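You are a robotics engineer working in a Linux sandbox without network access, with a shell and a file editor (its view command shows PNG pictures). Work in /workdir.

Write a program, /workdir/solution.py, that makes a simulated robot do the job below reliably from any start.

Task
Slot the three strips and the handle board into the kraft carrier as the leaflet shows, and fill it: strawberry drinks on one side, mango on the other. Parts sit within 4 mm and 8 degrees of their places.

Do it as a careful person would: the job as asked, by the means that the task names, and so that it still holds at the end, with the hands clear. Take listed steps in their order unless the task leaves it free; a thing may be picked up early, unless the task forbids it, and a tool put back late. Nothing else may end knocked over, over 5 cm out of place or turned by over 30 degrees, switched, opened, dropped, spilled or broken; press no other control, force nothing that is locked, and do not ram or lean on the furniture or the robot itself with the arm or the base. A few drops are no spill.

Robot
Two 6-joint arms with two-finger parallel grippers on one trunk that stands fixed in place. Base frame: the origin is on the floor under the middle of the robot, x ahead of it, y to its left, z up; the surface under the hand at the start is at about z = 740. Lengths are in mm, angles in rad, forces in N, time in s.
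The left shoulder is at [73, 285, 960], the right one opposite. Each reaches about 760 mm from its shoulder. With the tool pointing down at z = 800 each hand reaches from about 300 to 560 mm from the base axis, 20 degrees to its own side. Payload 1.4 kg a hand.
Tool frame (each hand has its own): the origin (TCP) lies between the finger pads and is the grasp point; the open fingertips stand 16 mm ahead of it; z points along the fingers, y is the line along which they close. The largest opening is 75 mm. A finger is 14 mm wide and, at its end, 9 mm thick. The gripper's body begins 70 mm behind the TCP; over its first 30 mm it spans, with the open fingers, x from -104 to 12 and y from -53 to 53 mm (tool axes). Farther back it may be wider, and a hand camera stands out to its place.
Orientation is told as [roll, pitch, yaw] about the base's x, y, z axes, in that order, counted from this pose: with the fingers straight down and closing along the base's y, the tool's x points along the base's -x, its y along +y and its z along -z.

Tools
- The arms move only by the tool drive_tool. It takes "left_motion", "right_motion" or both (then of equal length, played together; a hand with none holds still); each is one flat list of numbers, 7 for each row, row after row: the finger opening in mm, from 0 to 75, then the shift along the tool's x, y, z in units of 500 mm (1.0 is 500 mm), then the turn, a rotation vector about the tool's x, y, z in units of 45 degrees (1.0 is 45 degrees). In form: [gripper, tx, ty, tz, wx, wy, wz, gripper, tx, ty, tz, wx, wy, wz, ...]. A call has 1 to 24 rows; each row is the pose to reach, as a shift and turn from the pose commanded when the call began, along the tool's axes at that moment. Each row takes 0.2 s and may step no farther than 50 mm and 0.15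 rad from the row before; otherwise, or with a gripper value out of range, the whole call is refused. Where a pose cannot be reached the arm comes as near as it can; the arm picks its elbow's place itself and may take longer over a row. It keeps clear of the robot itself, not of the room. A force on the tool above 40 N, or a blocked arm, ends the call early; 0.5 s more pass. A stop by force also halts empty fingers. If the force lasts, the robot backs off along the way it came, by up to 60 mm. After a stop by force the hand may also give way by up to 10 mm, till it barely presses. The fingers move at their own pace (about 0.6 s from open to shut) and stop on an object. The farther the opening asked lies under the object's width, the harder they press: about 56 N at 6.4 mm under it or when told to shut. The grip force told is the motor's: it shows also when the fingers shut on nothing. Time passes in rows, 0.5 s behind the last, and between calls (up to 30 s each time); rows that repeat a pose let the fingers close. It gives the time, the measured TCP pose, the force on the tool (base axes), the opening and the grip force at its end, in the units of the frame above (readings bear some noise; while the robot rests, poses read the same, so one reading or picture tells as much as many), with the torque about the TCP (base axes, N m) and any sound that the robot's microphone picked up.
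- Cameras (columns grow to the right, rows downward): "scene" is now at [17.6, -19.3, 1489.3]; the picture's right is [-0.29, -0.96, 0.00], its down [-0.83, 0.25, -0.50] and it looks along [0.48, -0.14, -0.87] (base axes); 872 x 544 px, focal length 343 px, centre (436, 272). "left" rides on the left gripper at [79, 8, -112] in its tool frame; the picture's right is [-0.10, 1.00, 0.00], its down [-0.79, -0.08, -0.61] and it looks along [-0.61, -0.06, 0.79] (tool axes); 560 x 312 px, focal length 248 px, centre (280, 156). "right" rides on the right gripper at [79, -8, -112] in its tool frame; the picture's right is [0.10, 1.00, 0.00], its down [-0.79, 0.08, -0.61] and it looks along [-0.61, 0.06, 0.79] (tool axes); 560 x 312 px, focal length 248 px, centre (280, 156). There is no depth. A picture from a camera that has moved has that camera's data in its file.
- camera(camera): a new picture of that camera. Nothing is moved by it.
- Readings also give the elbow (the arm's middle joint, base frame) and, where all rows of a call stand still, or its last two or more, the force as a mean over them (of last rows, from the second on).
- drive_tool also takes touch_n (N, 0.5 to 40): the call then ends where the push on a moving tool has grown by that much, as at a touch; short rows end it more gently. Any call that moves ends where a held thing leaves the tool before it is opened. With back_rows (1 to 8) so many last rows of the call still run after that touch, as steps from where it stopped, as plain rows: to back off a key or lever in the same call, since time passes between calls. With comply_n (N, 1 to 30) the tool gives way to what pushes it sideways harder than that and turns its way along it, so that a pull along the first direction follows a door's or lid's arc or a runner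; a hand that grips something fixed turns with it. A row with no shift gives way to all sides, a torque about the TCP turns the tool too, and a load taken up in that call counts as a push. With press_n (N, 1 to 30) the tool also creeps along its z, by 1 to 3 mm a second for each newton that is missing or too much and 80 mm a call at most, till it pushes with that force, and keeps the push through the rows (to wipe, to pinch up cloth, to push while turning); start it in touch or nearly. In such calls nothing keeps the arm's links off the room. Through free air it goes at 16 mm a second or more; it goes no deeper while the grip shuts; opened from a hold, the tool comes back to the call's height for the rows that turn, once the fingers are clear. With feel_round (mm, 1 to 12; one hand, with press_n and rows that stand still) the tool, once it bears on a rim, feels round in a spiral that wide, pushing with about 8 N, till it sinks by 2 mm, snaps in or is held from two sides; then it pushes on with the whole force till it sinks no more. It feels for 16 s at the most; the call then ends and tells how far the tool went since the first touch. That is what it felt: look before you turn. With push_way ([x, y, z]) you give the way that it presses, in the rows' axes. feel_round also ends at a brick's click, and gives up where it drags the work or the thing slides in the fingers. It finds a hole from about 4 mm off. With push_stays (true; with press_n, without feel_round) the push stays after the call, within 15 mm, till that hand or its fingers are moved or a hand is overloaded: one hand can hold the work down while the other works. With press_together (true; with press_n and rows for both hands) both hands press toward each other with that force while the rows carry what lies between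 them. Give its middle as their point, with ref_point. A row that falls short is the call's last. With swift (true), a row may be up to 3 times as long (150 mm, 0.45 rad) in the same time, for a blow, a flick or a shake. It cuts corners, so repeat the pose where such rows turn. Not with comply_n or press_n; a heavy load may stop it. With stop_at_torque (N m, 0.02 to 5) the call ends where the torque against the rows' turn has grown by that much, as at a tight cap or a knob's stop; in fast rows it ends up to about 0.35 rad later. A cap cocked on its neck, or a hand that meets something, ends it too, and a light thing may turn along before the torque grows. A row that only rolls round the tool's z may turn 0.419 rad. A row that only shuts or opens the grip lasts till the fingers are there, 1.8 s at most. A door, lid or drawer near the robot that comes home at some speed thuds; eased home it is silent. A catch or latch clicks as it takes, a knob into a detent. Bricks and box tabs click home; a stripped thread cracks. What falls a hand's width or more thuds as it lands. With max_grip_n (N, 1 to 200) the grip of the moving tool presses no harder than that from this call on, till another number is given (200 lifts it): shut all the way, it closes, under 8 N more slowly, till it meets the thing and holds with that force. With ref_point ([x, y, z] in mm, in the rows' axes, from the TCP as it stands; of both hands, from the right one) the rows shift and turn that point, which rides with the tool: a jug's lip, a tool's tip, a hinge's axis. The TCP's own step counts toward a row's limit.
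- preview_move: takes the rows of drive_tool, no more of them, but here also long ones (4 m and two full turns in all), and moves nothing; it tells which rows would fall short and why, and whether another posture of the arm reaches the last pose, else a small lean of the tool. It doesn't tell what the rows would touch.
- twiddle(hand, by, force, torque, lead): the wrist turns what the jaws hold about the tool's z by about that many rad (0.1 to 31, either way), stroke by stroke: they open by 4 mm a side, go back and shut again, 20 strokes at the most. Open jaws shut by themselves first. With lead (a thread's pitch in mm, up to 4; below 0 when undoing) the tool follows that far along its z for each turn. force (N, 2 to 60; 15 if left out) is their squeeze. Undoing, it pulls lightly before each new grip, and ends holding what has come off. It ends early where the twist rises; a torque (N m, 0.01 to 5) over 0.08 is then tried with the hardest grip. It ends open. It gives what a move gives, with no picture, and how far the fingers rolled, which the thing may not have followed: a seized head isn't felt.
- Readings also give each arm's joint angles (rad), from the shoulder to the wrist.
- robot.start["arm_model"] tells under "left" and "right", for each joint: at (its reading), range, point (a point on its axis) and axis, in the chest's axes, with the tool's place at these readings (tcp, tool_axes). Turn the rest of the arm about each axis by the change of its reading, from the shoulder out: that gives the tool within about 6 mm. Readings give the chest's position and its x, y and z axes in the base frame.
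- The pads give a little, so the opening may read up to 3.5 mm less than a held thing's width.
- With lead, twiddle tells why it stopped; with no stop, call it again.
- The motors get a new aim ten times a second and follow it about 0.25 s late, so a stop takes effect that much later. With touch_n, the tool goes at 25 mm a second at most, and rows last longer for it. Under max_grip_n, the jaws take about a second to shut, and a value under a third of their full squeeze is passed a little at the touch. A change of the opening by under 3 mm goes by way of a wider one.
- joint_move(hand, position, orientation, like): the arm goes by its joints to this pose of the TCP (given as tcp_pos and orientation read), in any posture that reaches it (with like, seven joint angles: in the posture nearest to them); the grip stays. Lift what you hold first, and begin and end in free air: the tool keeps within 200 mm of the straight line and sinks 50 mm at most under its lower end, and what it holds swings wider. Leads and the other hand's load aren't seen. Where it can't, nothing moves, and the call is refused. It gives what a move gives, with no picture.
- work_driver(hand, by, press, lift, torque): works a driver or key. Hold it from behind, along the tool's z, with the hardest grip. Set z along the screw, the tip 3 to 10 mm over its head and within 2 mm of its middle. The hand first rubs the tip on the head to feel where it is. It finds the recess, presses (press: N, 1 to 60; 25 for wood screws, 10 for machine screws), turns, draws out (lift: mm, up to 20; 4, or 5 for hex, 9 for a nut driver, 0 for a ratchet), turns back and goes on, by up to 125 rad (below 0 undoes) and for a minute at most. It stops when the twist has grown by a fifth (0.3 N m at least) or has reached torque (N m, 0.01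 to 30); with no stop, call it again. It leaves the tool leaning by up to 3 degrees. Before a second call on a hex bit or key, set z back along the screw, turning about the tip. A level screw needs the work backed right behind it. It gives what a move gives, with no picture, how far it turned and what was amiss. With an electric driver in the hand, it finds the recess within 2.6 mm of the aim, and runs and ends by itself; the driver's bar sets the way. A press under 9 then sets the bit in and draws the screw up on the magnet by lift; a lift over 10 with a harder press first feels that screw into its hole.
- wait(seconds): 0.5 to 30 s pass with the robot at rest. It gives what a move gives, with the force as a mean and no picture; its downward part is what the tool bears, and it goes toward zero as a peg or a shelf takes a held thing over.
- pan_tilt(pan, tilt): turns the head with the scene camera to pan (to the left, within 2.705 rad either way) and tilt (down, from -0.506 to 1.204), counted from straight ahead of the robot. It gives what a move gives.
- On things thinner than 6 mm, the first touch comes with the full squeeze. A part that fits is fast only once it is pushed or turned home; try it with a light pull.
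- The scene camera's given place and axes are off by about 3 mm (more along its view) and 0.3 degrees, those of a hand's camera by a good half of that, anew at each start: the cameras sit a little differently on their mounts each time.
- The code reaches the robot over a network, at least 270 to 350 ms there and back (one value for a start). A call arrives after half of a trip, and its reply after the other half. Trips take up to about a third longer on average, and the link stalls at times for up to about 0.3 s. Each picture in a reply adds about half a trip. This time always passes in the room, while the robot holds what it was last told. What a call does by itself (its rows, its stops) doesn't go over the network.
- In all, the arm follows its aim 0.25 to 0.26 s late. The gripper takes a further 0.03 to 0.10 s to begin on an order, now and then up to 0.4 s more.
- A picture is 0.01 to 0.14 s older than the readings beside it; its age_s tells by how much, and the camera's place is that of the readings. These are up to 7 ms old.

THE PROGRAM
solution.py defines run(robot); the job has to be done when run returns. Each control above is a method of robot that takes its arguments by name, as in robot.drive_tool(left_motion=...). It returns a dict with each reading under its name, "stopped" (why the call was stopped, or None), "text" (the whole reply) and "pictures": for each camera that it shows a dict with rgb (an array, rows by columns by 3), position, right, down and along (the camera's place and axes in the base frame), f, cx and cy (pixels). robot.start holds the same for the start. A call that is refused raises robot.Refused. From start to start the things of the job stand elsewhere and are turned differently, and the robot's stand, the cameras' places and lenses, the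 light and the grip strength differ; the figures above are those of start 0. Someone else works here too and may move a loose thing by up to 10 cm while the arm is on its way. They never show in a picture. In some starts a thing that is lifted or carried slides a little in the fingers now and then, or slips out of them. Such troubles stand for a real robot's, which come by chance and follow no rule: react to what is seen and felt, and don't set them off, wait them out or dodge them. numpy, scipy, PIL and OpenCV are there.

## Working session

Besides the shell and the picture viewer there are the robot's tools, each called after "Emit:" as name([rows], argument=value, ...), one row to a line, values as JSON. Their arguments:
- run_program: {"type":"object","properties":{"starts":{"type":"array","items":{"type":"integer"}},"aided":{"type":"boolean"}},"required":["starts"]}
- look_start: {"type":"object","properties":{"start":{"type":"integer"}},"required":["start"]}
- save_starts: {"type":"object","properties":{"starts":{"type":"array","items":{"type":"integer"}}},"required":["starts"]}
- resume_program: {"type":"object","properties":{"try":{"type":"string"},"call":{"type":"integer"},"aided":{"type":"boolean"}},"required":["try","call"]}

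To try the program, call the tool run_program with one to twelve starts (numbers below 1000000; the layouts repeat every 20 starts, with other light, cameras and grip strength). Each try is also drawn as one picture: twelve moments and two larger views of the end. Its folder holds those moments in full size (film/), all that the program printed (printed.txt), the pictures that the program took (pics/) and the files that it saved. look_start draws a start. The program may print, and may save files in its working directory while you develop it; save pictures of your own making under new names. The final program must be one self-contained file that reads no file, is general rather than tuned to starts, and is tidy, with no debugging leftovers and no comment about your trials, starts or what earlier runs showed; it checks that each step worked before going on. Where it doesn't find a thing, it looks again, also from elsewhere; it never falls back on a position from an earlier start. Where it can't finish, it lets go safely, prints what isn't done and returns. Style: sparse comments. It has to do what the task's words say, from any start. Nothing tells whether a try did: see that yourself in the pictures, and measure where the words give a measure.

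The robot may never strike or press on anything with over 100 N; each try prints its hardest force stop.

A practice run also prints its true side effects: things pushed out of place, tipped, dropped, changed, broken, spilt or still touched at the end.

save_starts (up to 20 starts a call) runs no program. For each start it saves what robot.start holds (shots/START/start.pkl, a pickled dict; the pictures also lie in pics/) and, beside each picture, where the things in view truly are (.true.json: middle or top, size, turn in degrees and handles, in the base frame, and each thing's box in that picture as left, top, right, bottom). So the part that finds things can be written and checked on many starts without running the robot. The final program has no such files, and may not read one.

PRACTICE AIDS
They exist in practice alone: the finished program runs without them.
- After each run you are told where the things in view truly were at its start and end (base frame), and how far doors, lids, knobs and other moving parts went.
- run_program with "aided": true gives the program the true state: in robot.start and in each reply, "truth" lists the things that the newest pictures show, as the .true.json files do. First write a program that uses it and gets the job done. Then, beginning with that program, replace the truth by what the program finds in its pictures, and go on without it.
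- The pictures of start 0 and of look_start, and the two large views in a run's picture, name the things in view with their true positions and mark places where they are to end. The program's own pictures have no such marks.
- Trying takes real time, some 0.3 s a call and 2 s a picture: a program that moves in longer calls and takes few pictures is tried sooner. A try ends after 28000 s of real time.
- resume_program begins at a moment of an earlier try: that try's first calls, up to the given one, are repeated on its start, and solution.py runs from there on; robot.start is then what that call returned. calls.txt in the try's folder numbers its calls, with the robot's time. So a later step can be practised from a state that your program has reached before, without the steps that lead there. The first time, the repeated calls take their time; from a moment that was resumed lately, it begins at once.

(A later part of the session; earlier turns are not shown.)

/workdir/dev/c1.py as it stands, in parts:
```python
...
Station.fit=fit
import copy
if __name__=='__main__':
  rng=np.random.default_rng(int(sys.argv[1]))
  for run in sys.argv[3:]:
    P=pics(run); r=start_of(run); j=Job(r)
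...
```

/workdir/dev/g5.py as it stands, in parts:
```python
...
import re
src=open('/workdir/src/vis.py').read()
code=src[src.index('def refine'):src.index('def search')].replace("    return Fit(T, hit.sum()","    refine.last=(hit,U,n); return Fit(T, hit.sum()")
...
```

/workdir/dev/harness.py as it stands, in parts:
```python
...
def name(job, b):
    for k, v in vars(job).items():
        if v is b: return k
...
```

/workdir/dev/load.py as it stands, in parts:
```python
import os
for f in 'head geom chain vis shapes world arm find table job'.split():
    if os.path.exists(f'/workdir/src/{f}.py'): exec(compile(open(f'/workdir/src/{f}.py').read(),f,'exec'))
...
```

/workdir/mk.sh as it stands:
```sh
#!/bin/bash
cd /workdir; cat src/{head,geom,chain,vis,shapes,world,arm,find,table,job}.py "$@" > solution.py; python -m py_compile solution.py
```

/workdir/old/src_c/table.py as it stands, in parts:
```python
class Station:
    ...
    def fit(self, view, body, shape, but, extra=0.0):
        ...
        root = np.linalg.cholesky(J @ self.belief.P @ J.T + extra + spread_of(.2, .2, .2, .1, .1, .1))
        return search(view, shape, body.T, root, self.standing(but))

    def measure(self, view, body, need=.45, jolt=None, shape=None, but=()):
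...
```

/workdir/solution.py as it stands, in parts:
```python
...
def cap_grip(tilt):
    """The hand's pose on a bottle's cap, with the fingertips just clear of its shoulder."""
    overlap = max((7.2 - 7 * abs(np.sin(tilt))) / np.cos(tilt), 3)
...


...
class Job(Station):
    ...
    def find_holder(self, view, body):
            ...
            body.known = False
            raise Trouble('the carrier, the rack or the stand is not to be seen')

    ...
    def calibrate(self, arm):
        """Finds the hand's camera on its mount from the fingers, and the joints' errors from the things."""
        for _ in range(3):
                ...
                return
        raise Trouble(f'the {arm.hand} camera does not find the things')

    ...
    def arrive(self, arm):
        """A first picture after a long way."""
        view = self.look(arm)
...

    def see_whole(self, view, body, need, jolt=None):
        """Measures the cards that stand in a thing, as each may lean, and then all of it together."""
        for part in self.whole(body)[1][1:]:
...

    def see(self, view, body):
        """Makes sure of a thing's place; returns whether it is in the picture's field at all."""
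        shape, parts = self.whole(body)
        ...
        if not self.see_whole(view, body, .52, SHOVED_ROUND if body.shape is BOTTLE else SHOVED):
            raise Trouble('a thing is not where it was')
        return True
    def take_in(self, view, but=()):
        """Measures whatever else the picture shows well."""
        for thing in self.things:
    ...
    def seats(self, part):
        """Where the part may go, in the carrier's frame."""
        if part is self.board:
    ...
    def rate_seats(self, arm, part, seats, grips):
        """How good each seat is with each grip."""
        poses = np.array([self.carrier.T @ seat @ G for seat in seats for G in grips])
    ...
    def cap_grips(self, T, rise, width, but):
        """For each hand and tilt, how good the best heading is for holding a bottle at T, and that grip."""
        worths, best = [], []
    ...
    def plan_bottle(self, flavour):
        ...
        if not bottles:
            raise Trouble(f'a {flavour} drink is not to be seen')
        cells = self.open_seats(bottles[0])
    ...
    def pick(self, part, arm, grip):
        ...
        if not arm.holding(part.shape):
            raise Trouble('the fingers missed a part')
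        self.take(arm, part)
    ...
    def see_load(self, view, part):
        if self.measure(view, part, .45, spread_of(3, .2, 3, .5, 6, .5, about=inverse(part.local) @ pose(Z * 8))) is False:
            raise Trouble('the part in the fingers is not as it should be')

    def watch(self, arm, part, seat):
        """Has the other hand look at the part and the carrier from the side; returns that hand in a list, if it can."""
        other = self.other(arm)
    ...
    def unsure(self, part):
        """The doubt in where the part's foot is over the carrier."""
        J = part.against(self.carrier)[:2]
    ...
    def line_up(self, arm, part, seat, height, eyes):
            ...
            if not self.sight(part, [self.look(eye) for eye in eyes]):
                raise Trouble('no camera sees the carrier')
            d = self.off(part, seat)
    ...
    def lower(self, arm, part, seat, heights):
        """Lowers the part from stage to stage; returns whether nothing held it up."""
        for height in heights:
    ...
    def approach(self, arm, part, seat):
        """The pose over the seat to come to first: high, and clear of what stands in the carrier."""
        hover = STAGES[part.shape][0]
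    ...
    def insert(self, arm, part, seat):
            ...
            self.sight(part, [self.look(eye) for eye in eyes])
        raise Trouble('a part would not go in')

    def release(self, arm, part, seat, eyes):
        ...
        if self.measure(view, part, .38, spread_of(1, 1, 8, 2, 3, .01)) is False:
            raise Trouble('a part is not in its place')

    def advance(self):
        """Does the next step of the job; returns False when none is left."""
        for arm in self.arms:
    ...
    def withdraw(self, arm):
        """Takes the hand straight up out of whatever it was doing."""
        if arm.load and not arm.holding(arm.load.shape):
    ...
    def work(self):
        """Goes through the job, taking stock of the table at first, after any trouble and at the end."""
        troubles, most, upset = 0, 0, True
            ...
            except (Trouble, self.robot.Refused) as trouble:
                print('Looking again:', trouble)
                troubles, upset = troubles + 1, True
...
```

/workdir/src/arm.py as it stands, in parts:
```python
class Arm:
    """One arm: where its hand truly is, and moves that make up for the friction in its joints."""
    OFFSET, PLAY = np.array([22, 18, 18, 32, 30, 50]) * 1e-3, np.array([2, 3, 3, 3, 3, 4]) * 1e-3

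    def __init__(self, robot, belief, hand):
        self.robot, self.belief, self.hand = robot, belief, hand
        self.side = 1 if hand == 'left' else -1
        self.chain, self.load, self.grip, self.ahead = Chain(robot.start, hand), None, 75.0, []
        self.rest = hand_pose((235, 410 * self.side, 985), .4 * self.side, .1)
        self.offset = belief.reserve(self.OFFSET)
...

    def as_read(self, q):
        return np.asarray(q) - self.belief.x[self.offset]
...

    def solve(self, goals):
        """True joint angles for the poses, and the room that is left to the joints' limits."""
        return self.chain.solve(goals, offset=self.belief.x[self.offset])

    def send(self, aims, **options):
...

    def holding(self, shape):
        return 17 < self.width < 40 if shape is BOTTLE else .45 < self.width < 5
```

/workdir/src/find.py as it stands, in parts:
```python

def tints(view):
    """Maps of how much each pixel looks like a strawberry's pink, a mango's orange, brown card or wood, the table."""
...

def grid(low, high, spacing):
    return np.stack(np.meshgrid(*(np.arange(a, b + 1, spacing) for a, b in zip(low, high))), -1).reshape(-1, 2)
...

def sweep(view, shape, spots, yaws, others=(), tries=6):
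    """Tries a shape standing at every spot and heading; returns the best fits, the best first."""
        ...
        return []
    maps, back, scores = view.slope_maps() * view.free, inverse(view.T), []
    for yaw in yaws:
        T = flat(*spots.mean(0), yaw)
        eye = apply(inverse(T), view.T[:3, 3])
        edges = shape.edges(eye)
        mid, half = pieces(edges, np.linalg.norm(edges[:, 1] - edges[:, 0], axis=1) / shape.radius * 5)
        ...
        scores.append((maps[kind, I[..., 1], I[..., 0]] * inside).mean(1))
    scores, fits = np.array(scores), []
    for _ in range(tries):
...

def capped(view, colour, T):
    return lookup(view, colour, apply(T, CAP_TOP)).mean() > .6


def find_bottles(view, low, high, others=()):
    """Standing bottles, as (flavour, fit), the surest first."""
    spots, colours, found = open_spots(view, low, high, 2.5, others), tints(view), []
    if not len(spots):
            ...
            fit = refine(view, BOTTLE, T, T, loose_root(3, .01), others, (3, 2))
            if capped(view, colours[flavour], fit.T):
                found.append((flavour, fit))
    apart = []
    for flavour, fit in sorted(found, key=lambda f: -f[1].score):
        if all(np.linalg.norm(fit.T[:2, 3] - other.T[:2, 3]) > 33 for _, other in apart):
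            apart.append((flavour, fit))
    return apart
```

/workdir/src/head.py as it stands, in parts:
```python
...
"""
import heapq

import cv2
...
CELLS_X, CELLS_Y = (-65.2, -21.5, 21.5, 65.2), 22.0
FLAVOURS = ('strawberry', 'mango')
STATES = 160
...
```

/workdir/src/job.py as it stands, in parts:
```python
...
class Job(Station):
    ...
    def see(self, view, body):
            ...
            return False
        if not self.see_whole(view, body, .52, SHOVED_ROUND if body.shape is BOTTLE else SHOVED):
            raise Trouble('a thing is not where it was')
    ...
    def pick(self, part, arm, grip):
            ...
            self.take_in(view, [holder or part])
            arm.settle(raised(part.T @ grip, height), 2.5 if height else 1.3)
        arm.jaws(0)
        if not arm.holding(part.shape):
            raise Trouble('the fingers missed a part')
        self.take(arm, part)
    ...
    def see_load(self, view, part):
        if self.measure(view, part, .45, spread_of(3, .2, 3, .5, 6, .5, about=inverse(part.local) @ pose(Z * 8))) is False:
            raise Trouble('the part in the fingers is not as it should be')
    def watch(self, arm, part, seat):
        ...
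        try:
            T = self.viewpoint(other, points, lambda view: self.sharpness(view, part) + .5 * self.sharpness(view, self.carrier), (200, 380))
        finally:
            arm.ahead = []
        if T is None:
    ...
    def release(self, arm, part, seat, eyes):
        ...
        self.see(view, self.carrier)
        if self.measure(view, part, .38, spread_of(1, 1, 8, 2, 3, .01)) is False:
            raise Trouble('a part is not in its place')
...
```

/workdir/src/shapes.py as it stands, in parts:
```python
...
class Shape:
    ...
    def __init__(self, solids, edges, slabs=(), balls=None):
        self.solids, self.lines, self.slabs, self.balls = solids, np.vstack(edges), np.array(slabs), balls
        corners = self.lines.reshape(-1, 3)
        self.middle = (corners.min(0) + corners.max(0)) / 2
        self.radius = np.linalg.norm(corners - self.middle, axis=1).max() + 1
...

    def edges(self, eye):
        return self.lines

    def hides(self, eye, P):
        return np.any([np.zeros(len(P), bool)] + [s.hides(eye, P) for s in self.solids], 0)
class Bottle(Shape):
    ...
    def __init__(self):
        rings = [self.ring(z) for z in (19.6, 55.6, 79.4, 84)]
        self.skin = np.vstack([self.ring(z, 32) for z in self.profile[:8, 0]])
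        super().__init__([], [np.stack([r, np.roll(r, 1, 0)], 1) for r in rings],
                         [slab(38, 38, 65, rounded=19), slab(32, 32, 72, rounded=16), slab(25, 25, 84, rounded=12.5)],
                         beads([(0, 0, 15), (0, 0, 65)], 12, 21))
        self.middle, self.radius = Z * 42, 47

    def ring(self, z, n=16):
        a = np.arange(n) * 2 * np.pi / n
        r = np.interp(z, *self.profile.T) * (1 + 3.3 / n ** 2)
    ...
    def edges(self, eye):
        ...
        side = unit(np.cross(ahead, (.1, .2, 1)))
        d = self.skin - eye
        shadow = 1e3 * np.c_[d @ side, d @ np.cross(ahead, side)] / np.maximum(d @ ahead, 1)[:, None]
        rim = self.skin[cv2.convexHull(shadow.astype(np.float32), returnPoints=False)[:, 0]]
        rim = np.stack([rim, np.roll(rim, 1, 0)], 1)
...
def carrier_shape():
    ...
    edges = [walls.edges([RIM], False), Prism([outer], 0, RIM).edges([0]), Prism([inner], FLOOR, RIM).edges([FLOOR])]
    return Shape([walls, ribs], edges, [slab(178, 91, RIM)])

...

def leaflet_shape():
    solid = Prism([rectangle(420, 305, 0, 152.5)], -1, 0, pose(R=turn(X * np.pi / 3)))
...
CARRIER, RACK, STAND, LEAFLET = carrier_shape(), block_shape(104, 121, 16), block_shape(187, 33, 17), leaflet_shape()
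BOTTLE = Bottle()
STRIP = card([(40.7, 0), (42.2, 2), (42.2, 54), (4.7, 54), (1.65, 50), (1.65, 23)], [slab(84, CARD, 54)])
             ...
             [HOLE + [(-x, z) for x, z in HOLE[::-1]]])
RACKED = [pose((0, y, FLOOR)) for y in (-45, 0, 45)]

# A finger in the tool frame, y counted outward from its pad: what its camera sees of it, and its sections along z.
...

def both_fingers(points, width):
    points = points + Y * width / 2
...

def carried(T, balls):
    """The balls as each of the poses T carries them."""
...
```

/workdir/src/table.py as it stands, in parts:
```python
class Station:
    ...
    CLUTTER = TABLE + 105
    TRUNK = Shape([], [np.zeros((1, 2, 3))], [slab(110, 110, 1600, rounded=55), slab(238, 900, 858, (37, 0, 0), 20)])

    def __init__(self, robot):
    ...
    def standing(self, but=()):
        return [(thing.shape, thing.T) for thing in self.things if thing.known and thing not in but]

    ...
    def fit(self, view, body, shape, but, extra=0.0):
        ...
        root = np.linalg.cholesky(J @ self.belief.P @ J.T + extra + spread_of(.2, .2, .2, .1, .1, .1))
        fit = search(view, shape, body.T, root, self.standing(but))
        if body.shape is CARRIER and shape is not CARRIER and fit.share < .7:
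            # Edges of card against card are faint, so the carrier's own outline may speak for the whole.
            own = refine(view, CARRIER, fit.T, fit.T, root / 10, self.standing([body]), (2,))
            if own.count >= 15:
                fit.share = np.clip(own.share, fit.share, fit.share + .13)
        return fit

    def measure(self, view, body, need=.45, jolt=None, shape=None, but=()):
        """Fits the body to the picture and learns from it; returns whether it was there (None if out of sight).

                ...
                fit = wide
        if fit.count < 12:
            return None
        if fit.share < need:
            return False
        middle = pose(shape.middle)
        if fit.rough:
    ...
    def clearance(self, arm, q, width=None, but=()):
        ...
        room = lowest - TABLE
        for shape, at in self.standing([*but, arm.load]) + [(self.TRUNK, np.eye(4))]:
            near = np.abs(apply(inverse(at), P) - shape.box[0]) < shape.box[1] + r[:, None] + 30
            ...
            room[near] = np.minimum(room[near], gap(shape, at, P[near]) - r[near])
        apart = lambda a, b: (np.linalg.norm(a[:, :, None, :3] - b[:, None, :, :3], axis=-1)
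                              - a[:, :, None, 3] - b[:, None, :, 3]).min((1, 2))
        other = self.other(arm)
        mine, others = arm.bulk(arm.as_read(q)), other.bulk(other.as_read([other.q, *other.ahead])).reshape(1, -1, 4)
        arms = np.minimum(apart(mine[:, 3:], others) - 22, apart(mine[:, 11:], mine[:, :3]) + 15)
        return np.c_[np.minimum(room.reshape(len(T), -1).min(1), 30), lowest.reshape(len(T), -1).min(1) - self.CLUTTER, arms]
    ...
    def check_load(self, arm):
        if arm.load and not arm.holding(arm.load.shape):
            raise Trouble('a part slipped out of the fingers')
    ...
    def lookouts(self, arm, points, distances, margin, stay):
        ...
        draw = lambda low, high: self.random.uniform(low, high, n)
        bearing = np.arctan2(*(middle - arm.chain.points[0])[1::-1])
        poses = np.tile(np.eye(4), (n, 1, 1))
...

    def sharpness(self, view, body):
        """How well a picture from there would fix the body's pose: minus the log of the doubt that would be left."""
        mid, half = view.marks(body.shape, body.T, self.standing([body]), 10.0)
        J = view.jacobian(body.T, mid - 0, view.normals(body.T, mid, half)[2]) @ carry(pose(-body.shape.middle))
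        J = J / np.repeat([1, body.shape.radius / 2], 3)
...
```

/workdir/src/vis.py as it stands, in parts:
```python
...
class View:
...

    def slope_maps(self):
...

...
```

```bash
cd /workdir; python - <<'EOF'
import re
def sub(f,a,b,n=1):
    s=open(f).read(); assert s.count(a)>=1,(f,a); open(f,'w').write(s.replace(a,b) if n==0 else s.replace(a,b,n))
# shapes
sub('src/shapes.py','''def leaflet_shape():''','''def trunk_shape():
    plate = Prism([rectangle(238, 850, 37)], 700, 858)
    bases = [slab(84, 84, 930, (60, y, 0), 42) for y in (-300, 300)]
    return Shape([plate], [plate.edges()], [slab(110, 110, 1600, rounded=55), slab(238, 860, 852, (37, 0, 0)), *bases])


def leaflet_shape():''')
sub('src/shapes.py','BOTTLE = Bottle()','BOTTLE, TRUNK = Bottle(), trunk_shape()')
sub('src/shapes.py','''def both_fingers(''','''def both_fingers(''')
sub('src/shapes.py','''def carried(T, balls):''','''def guard_balls():
    """What the robot itself keeps clear of its trunk and shoulders."""
    fingers = both_fingers(FINGER_CUTS[[0, 2, 4, 5]].reshape(-1, 3), 75)
    return np.vstack([np.c_[fingers, np.full(len(fingers), 15)], (85, -7, -121, 26), (85, 7, -121, 26), WRIST[0]])


def carried(T, balls):''')
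# arm
sub('src/arm.py','''    def solve(self, goals):
        """True joint angles for the poses, and the room that is left to the joints' limits."""
        return self.chain.solve(goals, offset=self.belief.x[self.offset])
''','''    def leeway(self, q):
        """How much nearer to the robot's own body the hand may come, for each posture."""
        T, points, _ = self.chain.frames(self.as_read(q))
        balls = carried(T, self.GUARD)
        trunk = gap(TRUNK, np.eye(4), balls[..., :3].reshape(-1, 3)).reshape(len(T), -1)
        shoulder = np.linalg.norm(balls[..., :3] - points[:, 1:2], axis=2) - 42
        return (np.minimum(trunk, shoulder) - balls[..., 3]).min(1)

    def solve(self, goals):
        """True joint angles for the poses, and the room that is left to the joints' limits and the robot's body."""
        q, room = self.chain.solve(goals, offset=self.belief.x[self.offset])
        room[room > 0] = np.minimum(room[room > 0], (self.leeway(q)[room > 0] - 2) / 70)
        return q, room
''')
sub('src/arm.py','''np.array([2, 3, 3, 3, 3, 4]) * 1e-3
''','''np.array([2, 3, 3, 3, 3, 4]) * 1e-3
    GUARD = guard_balls()
''')
# table
sub('src/table.py','''    TRUNK = Shape([], [np.zeros((1, 2, 3))], [slab(110, 110, 1600, rounded=55), slab(238, 900, 858, (37, 0, 0), 20)])
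''','')
sub('src/table.py','''        return [(thing.shape, thing.T) for thing in self.things if thing.known and thing not in but]''','''        return [(TRUNK, np.eye(4))] + [(thing.shape, thing.T) for thing in self.things if thing.known and thing not in but]''')
sub('src/table.py','''self.standing([*but, arm.load]) + [(self.TRUNK, np.eye(4))]:''','''self.standing([*but, arm.load]):''')
sub('src/table.py','''        arms = np.minimum(apart(mine[:, 3:], others) - 22, apart(mine[:, 11:], mine[:, :3]) + 15)''','''        arms = np.minimum(apart(mine[:, 3:], others) - 22, arm.leeway(q) + 8)''')
sub('src/table.py','''        fit = search(view, shape, body.T, root, self.standing(but))
        if body.shape is CARRIER and shape is not CARRIER and fit.share < .7:
            # Edges of card against card are faint, so the carrier's own outline may speak for the whole.
            own = refine(view, CARRIER, fit.T, fit.T, root / 10, self.standing([body]), (2,))
            if own.count >= 15:
                fit.share = np.clip(own.share, fit.share, fit.share + .13)
        return fit
''','''        return search(view, shape, body.T, root, self.standing(but))
''')
sub('src/table.py','''returns whether it was there (None if out of sight).''','''returns whether it was there (None if it can't tell).''')
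sub('src/table.py','''        if fit.count < 12:
            return None
        if fit.share < need:
            return False
''','''        if fit.count < 12 or fit.share < need:
            return False if fit.count >= 12 and fit.share < .8 * need else None
''')
sub('src/table.py','''    def sharpness(self, view, body):
        """How well a picture from there would fix the body's pose: minus the log of the doubt that would be left."""
        mid, half = view.marks(body.shape, body.T, self.standing([body]), 10.0)
        J = view.jacobian(body.T, mid - 0, view.normals(body.T, mid, half)[2]) @ carry(pose(-body.shape.middle))
        J = J / np.repeat([1, body.shape.radius / 2], 3)
''','''    def sharpness(self, view, body, alike=()):
        """How well a picture from there would fix the body's pose; edges in front of alike things count little."""
        mid, half = view.marks(body.shape, body.T, self.standing([body]), 10.0)
        U, _, normals = view.normals(body.T, mid, half)
        J = view.jacobian(body.T, mid, normals) @ carry(pose(-body.shape.middle)) / np.repeat([1, body.shape.radius / 2], 3)
        J[hidden(view.T[:3, 3], view.on_level(U, TABLE), alike)] *= .5
''')
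sub('src/job.py','''        if not self.see_whole(view, body, .52, SHOVED_ROUND if body.shape is BOTTLE else SHOVED):''','''        if self.see_whole(view, body, .5 if body.shape is BOTTLE else .47, SHOVED_ROUND if body.shape is BOTTLE else SHOVED) is False:''')
sub('src/job.py','''        try:
            T = self.viewpoint(other, points, lambda view: self.sharpness(view, part) + .5 * self.sharpness(view, self.carrier), (200, 380))
''','''        alike = [] if part.shape is BOTTLE else [(block_shape(178, 91, RIM), self.carrier.T)]
        try:
            T = self.viewpoint(other, points, lambda view: self.sharpness(view, part, alike) + .5 * self.sharpness(view, self.carrier), (200, 380))
''')
sub('src/job.py','self.measure(view, part, .45, spread_of(3','self.measure(view, part, .42, spread_of(3')
sub('src/job.py','self.measure(view, part, .38, spread','self.measure(view, part, .42, spread')
sub('src/job.py','''            arm.settle(raised(part.T @ grip, height), 2.5 if height else 1.3)
''','''            arm.settle(raised(part.T @ grip, height), 2.5 if height else 1.3)
        if arm.miss(part.T @ grip) > 6:
            raise Trouble('the hand does not get to a part')
''')
EOF
cat > dev/g6.py <<'EOF'
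__name__='x'
exec(open('/workdir/dev/g2.py').read())
d=np.array([job.arms[h=='right'].leeway(q[None])[0] for h,T,q,s in B]); print(np.percentile(d,[0,5,25,50,75,90,95,99,100]))
for i in np.argsort(-d)[:10]: T=B[i][1]; print('%.0f'%d[i],T[:3,3].round(),'y%.0f t%.0f'%(np.degrees(np.arctan2(-T[0,1],T[1,1])),-np.degrees(np.arcsin(T[2,0]))))
EOF
python dev/g6.py; cat dev/p4.py; cat dev/p1.py | head -30
```

```text
306 144 [ 4.  6.  9. 10. 13.]
[-26.   -12.76  -4.4   -1.43   1.72   5.28   7.99  20.89  21.79]
22 [133. 370. 928.] y55 t-10
21 [ 217. -446.  932.] y-22 t67
21 [ 177. -346.  935.] y-39 t7
21 [ 223. -400.  945.] y-2 t73
16 [ 172. -355.  902.] y-31 t-9
15 [ 170. -218.  918.] y-68 t6
15 [ 146. -217.  955.] y58 t22
14 [234.  79. 796.] y125 t33
12 [ 243. -131.  795.] y106 t42
12 [ 233. -195.  807.] y111 t23
exec(open('dev/p1.py').read().split("if __name__")[0])
for s in map(int,sys.argv[1:]) if sys.argv[1:] else range(20):
    j=layout(s); out=[]; t0=time.time()
    for p in j.parts:
        try:
            if p.shape is BOTTLE: p,a,G=j.plan_bottle(FLAVOURS[p in j.bottles['mango']])
            else: a,G=j.plan_card(p)
            p.put(inverse(G),ON_TABLE,a); a.load=p; seat=j.plan_seat(a)
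            if seat is None: out.append(a.hand[0]+'RELAY'); seat=j.cell
            else:
                T=j.aim(p,seat,0); out.append('%s%.0f/%.0f'%(a.hand[0],-np.degrees(np.arcsin(T[2,0])),j.clearance(a,a.solve(T)[0],34 if p.shape is BOTTLE else 12,[p] if p.shape is BOTTLE else [p,j.carrier,*j.strips])[0,0]))
            a.load=None; p.put(seat,ON_TABLE,j.carrier)
        except Trouble as e: out.append('NONE')
    print(s,' '.join(out),'%.0fs'%(time.time()-t0))
exec(open('dev/load.py').read())
class R: pass
def layout(s):
    r=R(); r.start=pickle.load(open(f'shots/{s}/start.pkl','rb')); j=Job(r)
    txt=open('tmp/all.txt').read().split('===== ')[s+1].split('\n')[1:]; n={}
    for l in txt:
        if '[' not in l: continue
        nm=l[:l.index('[')].strip(); c=eval(l[l.index('['):l.index(']')+1]); yaw=np.radians(float(l.split()[-2])); k=n[nm]=n.get(nm,-1)+1
        if nm=='kraft drinks carrier': j.carrier.put(flat(*c[:2],yaw),ON_TABLE)
        if nm=='cross strip':
            j.strips[k].put(flat(*c[:2],yaw,744),ON_TABLE)
            if k==1: j.rack.put(flat(*c[:2],yaw),ON_TABLE)
        if nm=='handle board': j.board.put(flat(*c[:2],yaw,744),ON_TABLE); j.stand.put(flat(*c[:2],yaw),ON_TABLE); j.leaflets[0].put(flat(c[0]+38,c[1]-130,yaw),ON_TABLE); j.leaflets[1].put(flat(c[0]+35,c[1]-680,yaw),ON_TABLE)
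        if nm=='leaflet': j.leaflets[0].put(flat(c[0]-96.5,c[1],yaw),ON_TABLE); j.leaflets[1].put(flat(c[0]-105,c[1]-580,-np.pi/2),ON_TABLE)
        if nm.endswith('drink'): j.bottles[nm.split()[0]][k].put(flat(*c[:2],0),ON_TABLE)
    for a in j.arms: a.read=a.solve(a.rest)[0][0]
    return j
def desc(a,T): return '%s y%.0f t%.0f r%.2f'%(a.hand[0],np.degrees(np.arctan2(-T[0,1],T[1,1])),-np.degrees(np.arcsin(T[2,0])),a.solve(T)[1][0])
if __name__=='__main__':
  for s in range(20):
    j=layout(s); out=[]; t0=time.time()
    for c,seats in [(j.strips[k],[pose((x,0,FLOOR),turn(Z*a)) for a in (np.pi/2,-np.pi/2)]) for k,x in enumerate(SLOTS_X)]+[(j.board,[pose(Z*FLOOR,turn(Z*a)) for a in (0,np.pi)])]:
        try:
            a,G,seat=j.plan_card(c,seats); out.append(desc(a,c.T@G)+'>'+desc(a,j.carrier.T@seat@G)[2:]+(' a%.0f'%G[0,3] if c is j.board else '')); c.put(seat,ON_TABLE,j.carrier)
        except Trouble as e: out.append('NONE')
    print(s,' | '.join(out),'%.1f'%(time.time()-t0))
```

```bash
cd /workdir; cat > dev/g7.py <<'EOF'
__name__='x'
exec(open('/workdir/dev/g2.py').read())
import itertools
Q={h:np.array([b[2] for b in B if b[0]==h]) for h in ('left','right')}; QF={h:np.array([b[2] for b in F if b[0]==h]) for h in Q}
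res=[]
for a,b,hh,rr,x0 in itertools.product((84,100,116,130),(84,100,130,200),(890,915,940),(10,42),(37,)):
    TRUNK=Shape([],[np.zeros((1,2,3))],[slab(110,110,1600,rounded=55),slab(238,860,852,(x0,0,0)),*[slab(a,b,hh,(60,y,0),rr) for y in (-300,300)]])
    d=np.concatenate([job.arms[h=='right'].leeway(Q[h]) for h in Q]); f=np.concatenate([job.arms[h=='right'].leeway(QF[h]) for h in Q])
    res.append((np.mean(np.maximum(d,0)**2)*3+np.mean(np.minimum(d,0)**2)*.3,a,b,hh,rr,np.percentile(d,[5,50,95,100]),f.min()))
for r in sorted(res,key=lambda r:r[0])[:6]: print(r)
EOF
python dev/g7.py
```

```text
306 144 [ 4.  6.  9. 10. 13.]
(np.float64(44.221597062576144), 130, 200, 890, 10, array([-19.76,  -2.41,   6.66,  21.22]), np.float64(-26.0))
(np.float64(44.502190849210706), 84, 200, 890, 10, array([-14.48,  -2.17,   7.44,  21.22]), np.float64(-26.0))
(np.float64(44.98945261782878), 84, 200, 890, 42, array([-14.48,  -2.17,   7.76,  21.22]), np.float64(-26.0))
(np.float64(45.08013020058058), 84, 130, 915, 42, array([-13.43,  -2.09,   7.76,  21.22]), np.float64(-26.0))
(np.float64(45.10325448841663), 130, 200, 890, 42, array([-19.76,  -2.33,   6.96,  21.22]), np.float64(-26.0))
(np.float64(45.35565734933145), 84, 130, 940, 42, array([-13.84,  -2.17,   7.76,  21.22]), np.float64(-26.0))
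```

```bash
cd /workdir; python dev/p4.py
```

```text
0 l10/30 l10/30 l20/30 l35/30 r14/11 r21/10 l42/7 r49/7 r14/11 r21/13 r7/8 r7/7 13s
1 l10/30 l10/26 l10/24 l10/30 l21/10 l14/10 r7/3 r7/3 l14/11 r14/10 r7/8 r7/7 13s
2 l10/24 l10/30 l10/30 l15/30 r21/11 l21/11 l49/8 r42/7 r21/11 l7/8 r35/8 l21/2 13s
3 l10/21 l10/21 l10/29 l10/30 l21/11 l14/11 r-0/5 l-0/3 l14/11 r14/11 l7/8 r7/7 16s
4 r10/30 r10/30 l20/30 r30/30 r14/10 r21/10 r7/8 r7/7 r14/11 r14/10 r7/8 r7/7 14s
5 l10/30 r20/30 r30/28 l40/30 r21/11 r14/10 r42/7 r42/7 r14/15 r14/10 r7/8 r7/7 13s
6 l10/30 l10/26 l10/25 l10/30 l21/11 l14/10 r-0/6 r-0/6 l14/12 r14/10 l7/8 r7/7 15s
7 l10/23 l10/30 l10/22 l10/30 r21/11 l21/10 r-7/6 l-7/6 r14/11 r14/11 r7/8 r7/7 14s
8 l10/19 l10/30 l15/30 l25/30 l21/10 r21/11 l49/8 l49/7 r14/11 r28/11 r14/5 rRELAY 13s
9 l10/20 l10/30 l10/30 l10/30 l21/11 r21/10 r42/7 l42/7 l14/12 r28/11 r7/8 r7/7 15s
10 l10/30 l10/30 r10/22 l10/30 r14/11 r21/11 r56/2 r49/2 r14/13 r14/11 r7/8 r7/7 18s
11 l10/25 l10/30 l15/30 l25/30 l21/10 r28/14 l42/7 l42/7 r14/11 r21/12 r7/8 r7/7 15s
12 l10/23 l10/23 l10/23 l10/30 r21/11 r14/11 r-0/2 r35/3 r14/11 r-0/11 r7/7 r49/10 15s
13 l10/30 l10/30 l10/30 l10/30 r21/10 r14/10 r-7/5 r-7/5 r14/12 r14/10 r7/8 r7/7 13s
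14 l10/23 l10/28 r10/30 l10/30 r21/11 r14/12 l-0/7 r-7/3 r14/13 r14/10 r7/8 r7/7 14s
15 r10/30 l10/30 l10/30 l10/30 r21/12 r14/9 r49/3 r35/3 r14/10 r14/11 r7/8 r7/7 15s
16 l10/30 l10/30 l10/30 l15/30 r21/11 l21/12 l49/8 l42/7 r14/11 r28/11 r14/4 l21/2 13s
17 l15/17 l10/25 l10/24 l10/30 r21/11 l21/11 l7/8 r42/7 r14/11 r21/11 r14/5 l42/7 12s
18 l10/30 l10/30 l10/30 l10/30 r14/10 r21/11 r-0/7 r7/5 r14/10 r14/12 r7/8 r7/7 17s
19 l15/30 l20/30 l30/30 l70/22 r21/11 r14/10 r49/8 r42/7 r21/12 r35/9 r14/5 r21/2 12s
```

```bash
cd /workdir; python - <<'EOF'
exec(open('/workdir/dev/load.py').read())
P=pics('/workdir/runs/015_start9')
for t in P[91]['truth']:
    if 'mango' in t['name'] or 'strip' in t['name']: print(t)
print([k for k in pickle.load(open('shots/0/start.pkl','rb'))])
print([ (s,pickle.load(open(f'shots/{s}/start.pkl','rb'))['head pan, tilt']) for s in range(0,20,3)])
EOF
```

```text
{'name': 'cross strip', 'centre': [375.0, 53.0, 771.0], 'size': [84.0, 3.0, 54.0], 'yaw': 0.0, 'tilt': 0, 'foot_top_z': [744.0, 798.0]}
{'name': 'cross strip', 'centre': [375.0, 10.0, 771.0], 'size': [84.0, 3.0, 54.0], 'yaw': 0.0, 'tilt': 0, 'foot_top_z': [744.0, 798.0]}
{'name': 'cross strip', 'centre': [374.0, -33.0, 771.0], 'size': [84.0, 3.0, 54.0], 'yaw': 0.0, 'tilt': 0, 'foot_top_z': [744.0, 798.0]}
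{'name': 'mango drink', 'centre': [398.0, -56.0, 786.0], 'size': [38.0, 38.0, 84.0], 'yaw': -94.0, 'tilt': 0, 'foot_top_z': [744.0, 828.0]}
{'name': 'mango drink', 'centre': [398.0, 32.0, 786.0], 'size': [38.0, 38.0, 84.0], 'yaw': -80.0, 'tilt': 0, 'foot_top_z': [744.0, 828.0]}
{'name': 'mango drink', 'centre': [479.0, -197.0, 759.0], 'size': [38.0, 38.0, 84.0], 'yaw': 91.0, 'tilt': 90, 'foot_top_z': [737.0, 782.0]}
{'name': 'mango drink', 'centre': [398.0, 76.0, 786.0], 'size': [38.0, 38.0, 84.0], 'yaw': 98.0, 'tilt': 0, 'foot_top_z': [744.0, 828.0]}
['stopped', 'text', 'time', 'left_tcp_pos', 'left_orientation', 'left_wrist_force', 'left_moment', 'left_gripper_width', 'left_gripper_force', 'left_joint angles', 'left_elbow', 'right_tcp_pos', 'right_orientation', 'right_wrist_force', 'right_moment', 'right_gripper_width', 'right_gripper_force', 'right_joint angles', 'right_elbow', 'chest position', 'chest axes', 'head pan, tilt', 'pictures', 'arm_model']
[(0, [-0.295, 1.051]), (3, [0.232, 1.148]), (6, [0.166, 1.058]), (9, [-0.208, 1.045]), (12, [-0.192, 1.096]), (15, [-0.323, 1.124]), (18, [-0.117, 1.094])]
```

```bash
cd /workdir; cat > src/scout.py <<'EOF'


ON_TABLE, UPRIGHT = spread_of(8, 8, .2, .1, .1, 4), spread_of(8, 8, .2, .1, .1, .01)
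NUDGED, SHOVED, SHOVED_ROUND = spread_of(1, 1, 0, 0, 0, .6), spread_of(8, 8, 0, 0, 0, 4), spread_of(8, 8, 0, 0, 0, 0)


def fallen(body):
    return body.T[2, 2] < np.cos(np.radians(12))


def anyhow(body, mm, degrees):
    """The covariance of a pose that is equally unsure every way."""
    spin = 0 if body.shape is BOTTLE else degrees
    return spread_of(mm, mm, mm, degrees, degrees, spin, about=pose(body.shape.middle))


class Scout(Station):
    """Knows the things of the job and their places, and finds them again when they have moved or fallen."""

    def __init__(self, robot):
        super().__init__(robot)
        self.holders = self.carrier, self.rack, self.stand = self.thing(CARRIER), self.thing(RACK), self.thing(STAND)
        self.leaflets = [self.thing(LEAFLET) for _ in range(2)]
        self.strips, self.board = [self.thing(STRIP) for _ in range(3)], self.thing(BOARD)
        self.bottles = {flavour: [self.thing(BOTTLE) for _ in range(4)] for flavour in FLAVOURS}
        self.cards = [*self.strips, self.board]
        self.colours = {card: 'brown' for card in self.cards}
        self.colours.update({bottle: flavour for flavour in FLAVOURS for bottle in self.bottles[flavour]})
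        self.parts = list(self.colours)
        self.slots = {STRIP: (self.rack, [pose((0, y, FLOOR)) for y in RACK_Y]), BOARD: (self.stand, [pose(Z * FLOOR)])}
        for card, T in zip(self.cards, self.slots[STRIP][1] + self.slots[BOARD][1]):
            card.put(T, spread_of(1.5, .3, .2, 2, .2, .3), self.slots[card.shape][0])
        self.calibrated, self.near_side = [], None

    def seats(self, part):
        """Where the part may go, in the carrier's frame."""
        if part is self.board:
            return [pose(Z * FLOOR, turn(Z * a)) for a in (0, np.pi)]
        if part.shape is STRIP:
            return [pose((SLOTS_X[self.strips.index(part)], 0, FLOOR), turn(Z * a)) for a in (np.pi / 2, -np.pi / 2)]
        if self.near_side is None:
            self.near_side = -1 if self.carrier.T[0, 1] > 0 else 1
        side = self.near_side * (1 if self.colours[part] == FLAVOURS[0] else -1)
        return [pose((x, side * CELLS_Y, FLOOR)) for x in CELLS_X]

    def vacant(self, places, holder, part):
        taken = [other.local[:3, 3] for other in self.whole(holder)[1] if other.shape is part.shape and other is not part]
        return [T for T in places if all(np.linalg.norm(p - T[:3, 3]) > 15 for p in taken)]

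    def open_seats(self, part):
        return self.vacant(self.seats(part), self.carrier, part)

    def seated(self, part):
        if not part.known or part.parent is not self.carrier:
            return False
        if part.shape is STRIP and self.seated(self.board):
            return True
        level = np.cos(np.radians(7))
        return any(np.linalg.norm(T[:3, 3]) < 3.5 and T[2, 2] > level and (part.shape is BOTTLE or T[0, 0] > level)
                   for T in (inverse(seat) @ part.local for seat in self.seats(part)))

    def set_down(self, body, T):
        body.put(flat(*T[:2, 3], yaw_of(T)), UPRIGHT if body.shape is BOTTLE else ON_TABLE)

    def survey(self):
        """Checks on everything in a picture from the head, and looks in it for what is missing."""
        for arm in self.arms:
            self.park(arm)
        view = self.look()
        if not self.leaflets[0].known:
            for leaflet, fit in zip(self.leaflets, find_leaflets(view)):
                self.set_down(leaflet, fit.T)
        for holder in self.holders:
            self.find_holder(view, holder)
        for bottle in self.parts[4:]:
            if bottle.known and bottle.parent is None:
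                bottle.known = capped(view, self.colours[bottle], bottle.T) and self.measure(view, bottle, .55)
            elif self.seated(bottle):
                bottle.known = capped(view, self.colours[bottle], bottle.T, self.standing([bottle]))
        self.find_drinks(view)
        return view

    def turn_head(self):
        self.robot.pan_tilt(pan=self.random.uniform(-.45, .25), tilt=self.random.uniform(1.0, 1.15))
        self.head.loosen(spread_of(.5, .5, .5, .1, .1, .1))

    def find_holder(self, view, body):
        shape, parts = self.whole(body)
        others = [other for other in self.standing(parts) if other[0] is not BOTTLE]
        if not body.known:
            self.set_down(body, find_brown(view, shape, NEAR, FAR, -np.pi / 2, others).T)
        else:
            there = body.T[:2, 3]
            fit = find_brown(view, shape, there - 130, there + 130, yaw_of(body.T), others)
            if fit.score > refine(view, shape, body.T, body.T, loose_root(), others, (3, 2)).score + 3:
                self.set_down(body, fit.T)
            else:
                body.loosen(NUDGED * 4)
        body.known = bool(self.measure(view, body, .4, shape=shape, but=parts))

    def find_drinks(self, view):
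        """Looks for the missing drinks among what stands on the table."""
        found = find_bottles(view, self.standing())
        for flavour, bottles in self.bottles.items():
            fits = [fit for kind, fit in found if kind == flavour and fit.share > .58]
            for bottle, fit in zip([b for b in bottles if not b.known], fits):
                self.set_down(bottle, fit.T)
                self.measure(view, bottle)

    def find_holders(self):
        """Has the hands look for a carrier, rack or stand that the head did not find."""
        for holder in self.holders:
            needed = holder is self.carrier or any(card.parent is holder for card in self.cards)
            for arm in self.arms:
                if needed and not holder.known:
                    holder.local = flat(380, 100 * arm.side, 0)
                    if self.face(arm, holder, (300, 420), 60):
                        self.find_holder(self.look(arm), holder)
            if needed and not holder.known:
                raise Trouble('the carrier, the rack or the stand is not to be seen')

    def find_part(self, part, overview):
        """Looks for a part that has fallen or is hidden: from the head, then closely from several places."""
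        views, last = [overview], np.clip(part.T[:2, 3], (300, -350), (450, 200))
        for attempt in range(5):
            if part.shape is BOTTLE:
                guesses = [pose((x, y, FLOOR)) for x in CELLS_X for y in (-CELLS_Y, CELLS_Y)]
                guesses = [self.carrier.T @ T for T in self.vacant(guesses, self.carrier, part)]
            else:
                holder, slots = self.slots[part.shape]
                guesses = [holder.T @ T for T in self.vacant(slots, holder, part)] + [self.carrier.T @ self.seats(part)[0]]
            fit = find_fallen(views, part.shape, self.colours[part], self.standing(), guesses, self.random)
            part.put(fit.T, anyhow(part, 2, 2.5))
            if attempt and fit.count > 25 and self.measure(views[-1], part, .56):
                if (np.abs(apply(inverse(self.carrier.T) @ part.T, part.shape.middle)[:2]) < (89, 46)).all():
                    part.hand_to(self.carrier)
                return
            if fit.share < .45:
                part.local = flat(*last + self.random.uniform(-45, 45, 2) * attempt, 0)
            arms = sorted(self.arms, key=lambda arm: self.random.normal(-arm.side * part.T[1, 3], 100))
            arm = next((arm for arm in arms if self.face(arm, part)), None)
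            part.known = False
            if arm:
                views.append(self.arrive(arm))
                self.take_in(views[-1])
                if part.shape is BOTTLE:
                    self.find_drinks(views[-1])
            if part.known or not arm and not attempt:
                return

    def calibrate(self, arm):
        """Finds the hand's camera on its mount from the fingers, and the joints' errors from the things."""
        for _ in range(3):
            if self.face(arm, self.carrier, (270, 380), 29):
                view = self.look(arm, masked=False)
                if arm.grip > 60:
                    self.measure(view, arm.fingers, shape=finger_shape(arm.width))
                self.mask(view)
                if self.locate(view):
                    self.take_in(view)
                    self.calibrated.append(arm)
                    return
        raise Trouble(f'the {arm.hand} camera does not find the things')

    def face(self, arm, body, distances=(170, 280), margin=25.0):
        """Brings the hand's camera to a new place with a good view of the body; returns whether there is one."""
        self.park(self.other(arm))
        points = apply(body.T, body.shape.lines[::len(body.shape.lines) // 12, 0])
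        T = self.viewpoint(arm, points, lambda view: self.sharpness(view, body), distances, min(margin, 29), stay=False)
        if T is not None:
            self.travel(arm, T)
        return T is not None

    def arrive(self, arm):
        """A first picture after a long way."""
        view = self.look(arm)
        self.locate(view)
        return view

    def see_whole(self, view, body, need, jolt=None):
        """Measures the cards that stand in a thing, as each may lean, and then all of it together."""
        for part in self.whole(body)[1][1:]:
            if part.shape is not BOTTLE:
                self.measure(view, part, .62)
        shape, parts = self.whole(body)
        return self.measure(view, body, need, jolt, shape, parts)

    def see(self, view, body):
        """Makes sure of a thing's place; returns whether it is in the picture's field at all."""
        shape, parts = self.whole(body)
        if len(view.marks(shape, body.T, self.standing(parts))[0]) < 35:
            return False
        jolt = anyhow(body, 4, 4) if fallen(body) else SHOVED_ROUND if body.shape is BOTTLE else SHOVED
        if self.see_whole(view, body, .5 if body.shape is BOTTLE else .47, jolt) is False:
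            body.known = body in self.holders
            raise Trouble('a thing is not where it was')
        return True

    def take_in(self, view, but=()):
        """Measures whatever else the picture shows well."""
        for thing in self.things:
            if thing.known and thing.parent is None and thing.shape is not LEAFLET and thing not in but:
                U = view.pixels(apply(thing.T, thing.shape.middle))
                if view.open_at(U) and np.linalg.norm(thing.T[:3, 3] - view.T[:3, 3]) < 400:
                    self.see_whole(view, thing, .65)

    def see_load(self, view, part):
        """Makes sure of how a part sits in the fingers."""
        before, slide = part.local, spread_of(3, .2, 3, .5, 6, .5, about=inverse(part.local) @ pose(Z * 8))
        if all(self.measure(view, part, .42, jolt) is False for jolt in (slide, 6 * slide + anyhow(part, 1, 2))):
            raise Trouble('the part in the fingers is not as it should be')
        if np.linalg.norm(unstep(inverse(before) @ part.local)[3:]) > .12:
            raise Trouble('a part has turned in the fingers')
EOF
cat > src/plan.py <<'EOF'


TILTS, SWINGS = np.radians(np.arange(-14, 57, 7)), np.radians(np.arange(-105, 106, 15))
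USELESS = -50.0


def spun(angle):
    return pose(R=turn(Z * angle))


def heading(T):
    """Which way a hand faces."""
    return np.arctan2(-T[0, 1], T[1, 1])


def backed(T, height):
    """Poses of the hand drawn back upward, within the plane of its pads."""
    out, y = np.array(T), T[..., :3, 1]
    out[..., :3, 3] += height * unit(Z - y * y[..., 2:])
    return out


def span(shape, grip):
    """How wide a part is between the fingers."""
    if shape is BOTTLE:
        return 24.8 if grip[2, 3] > 70 else 38.4
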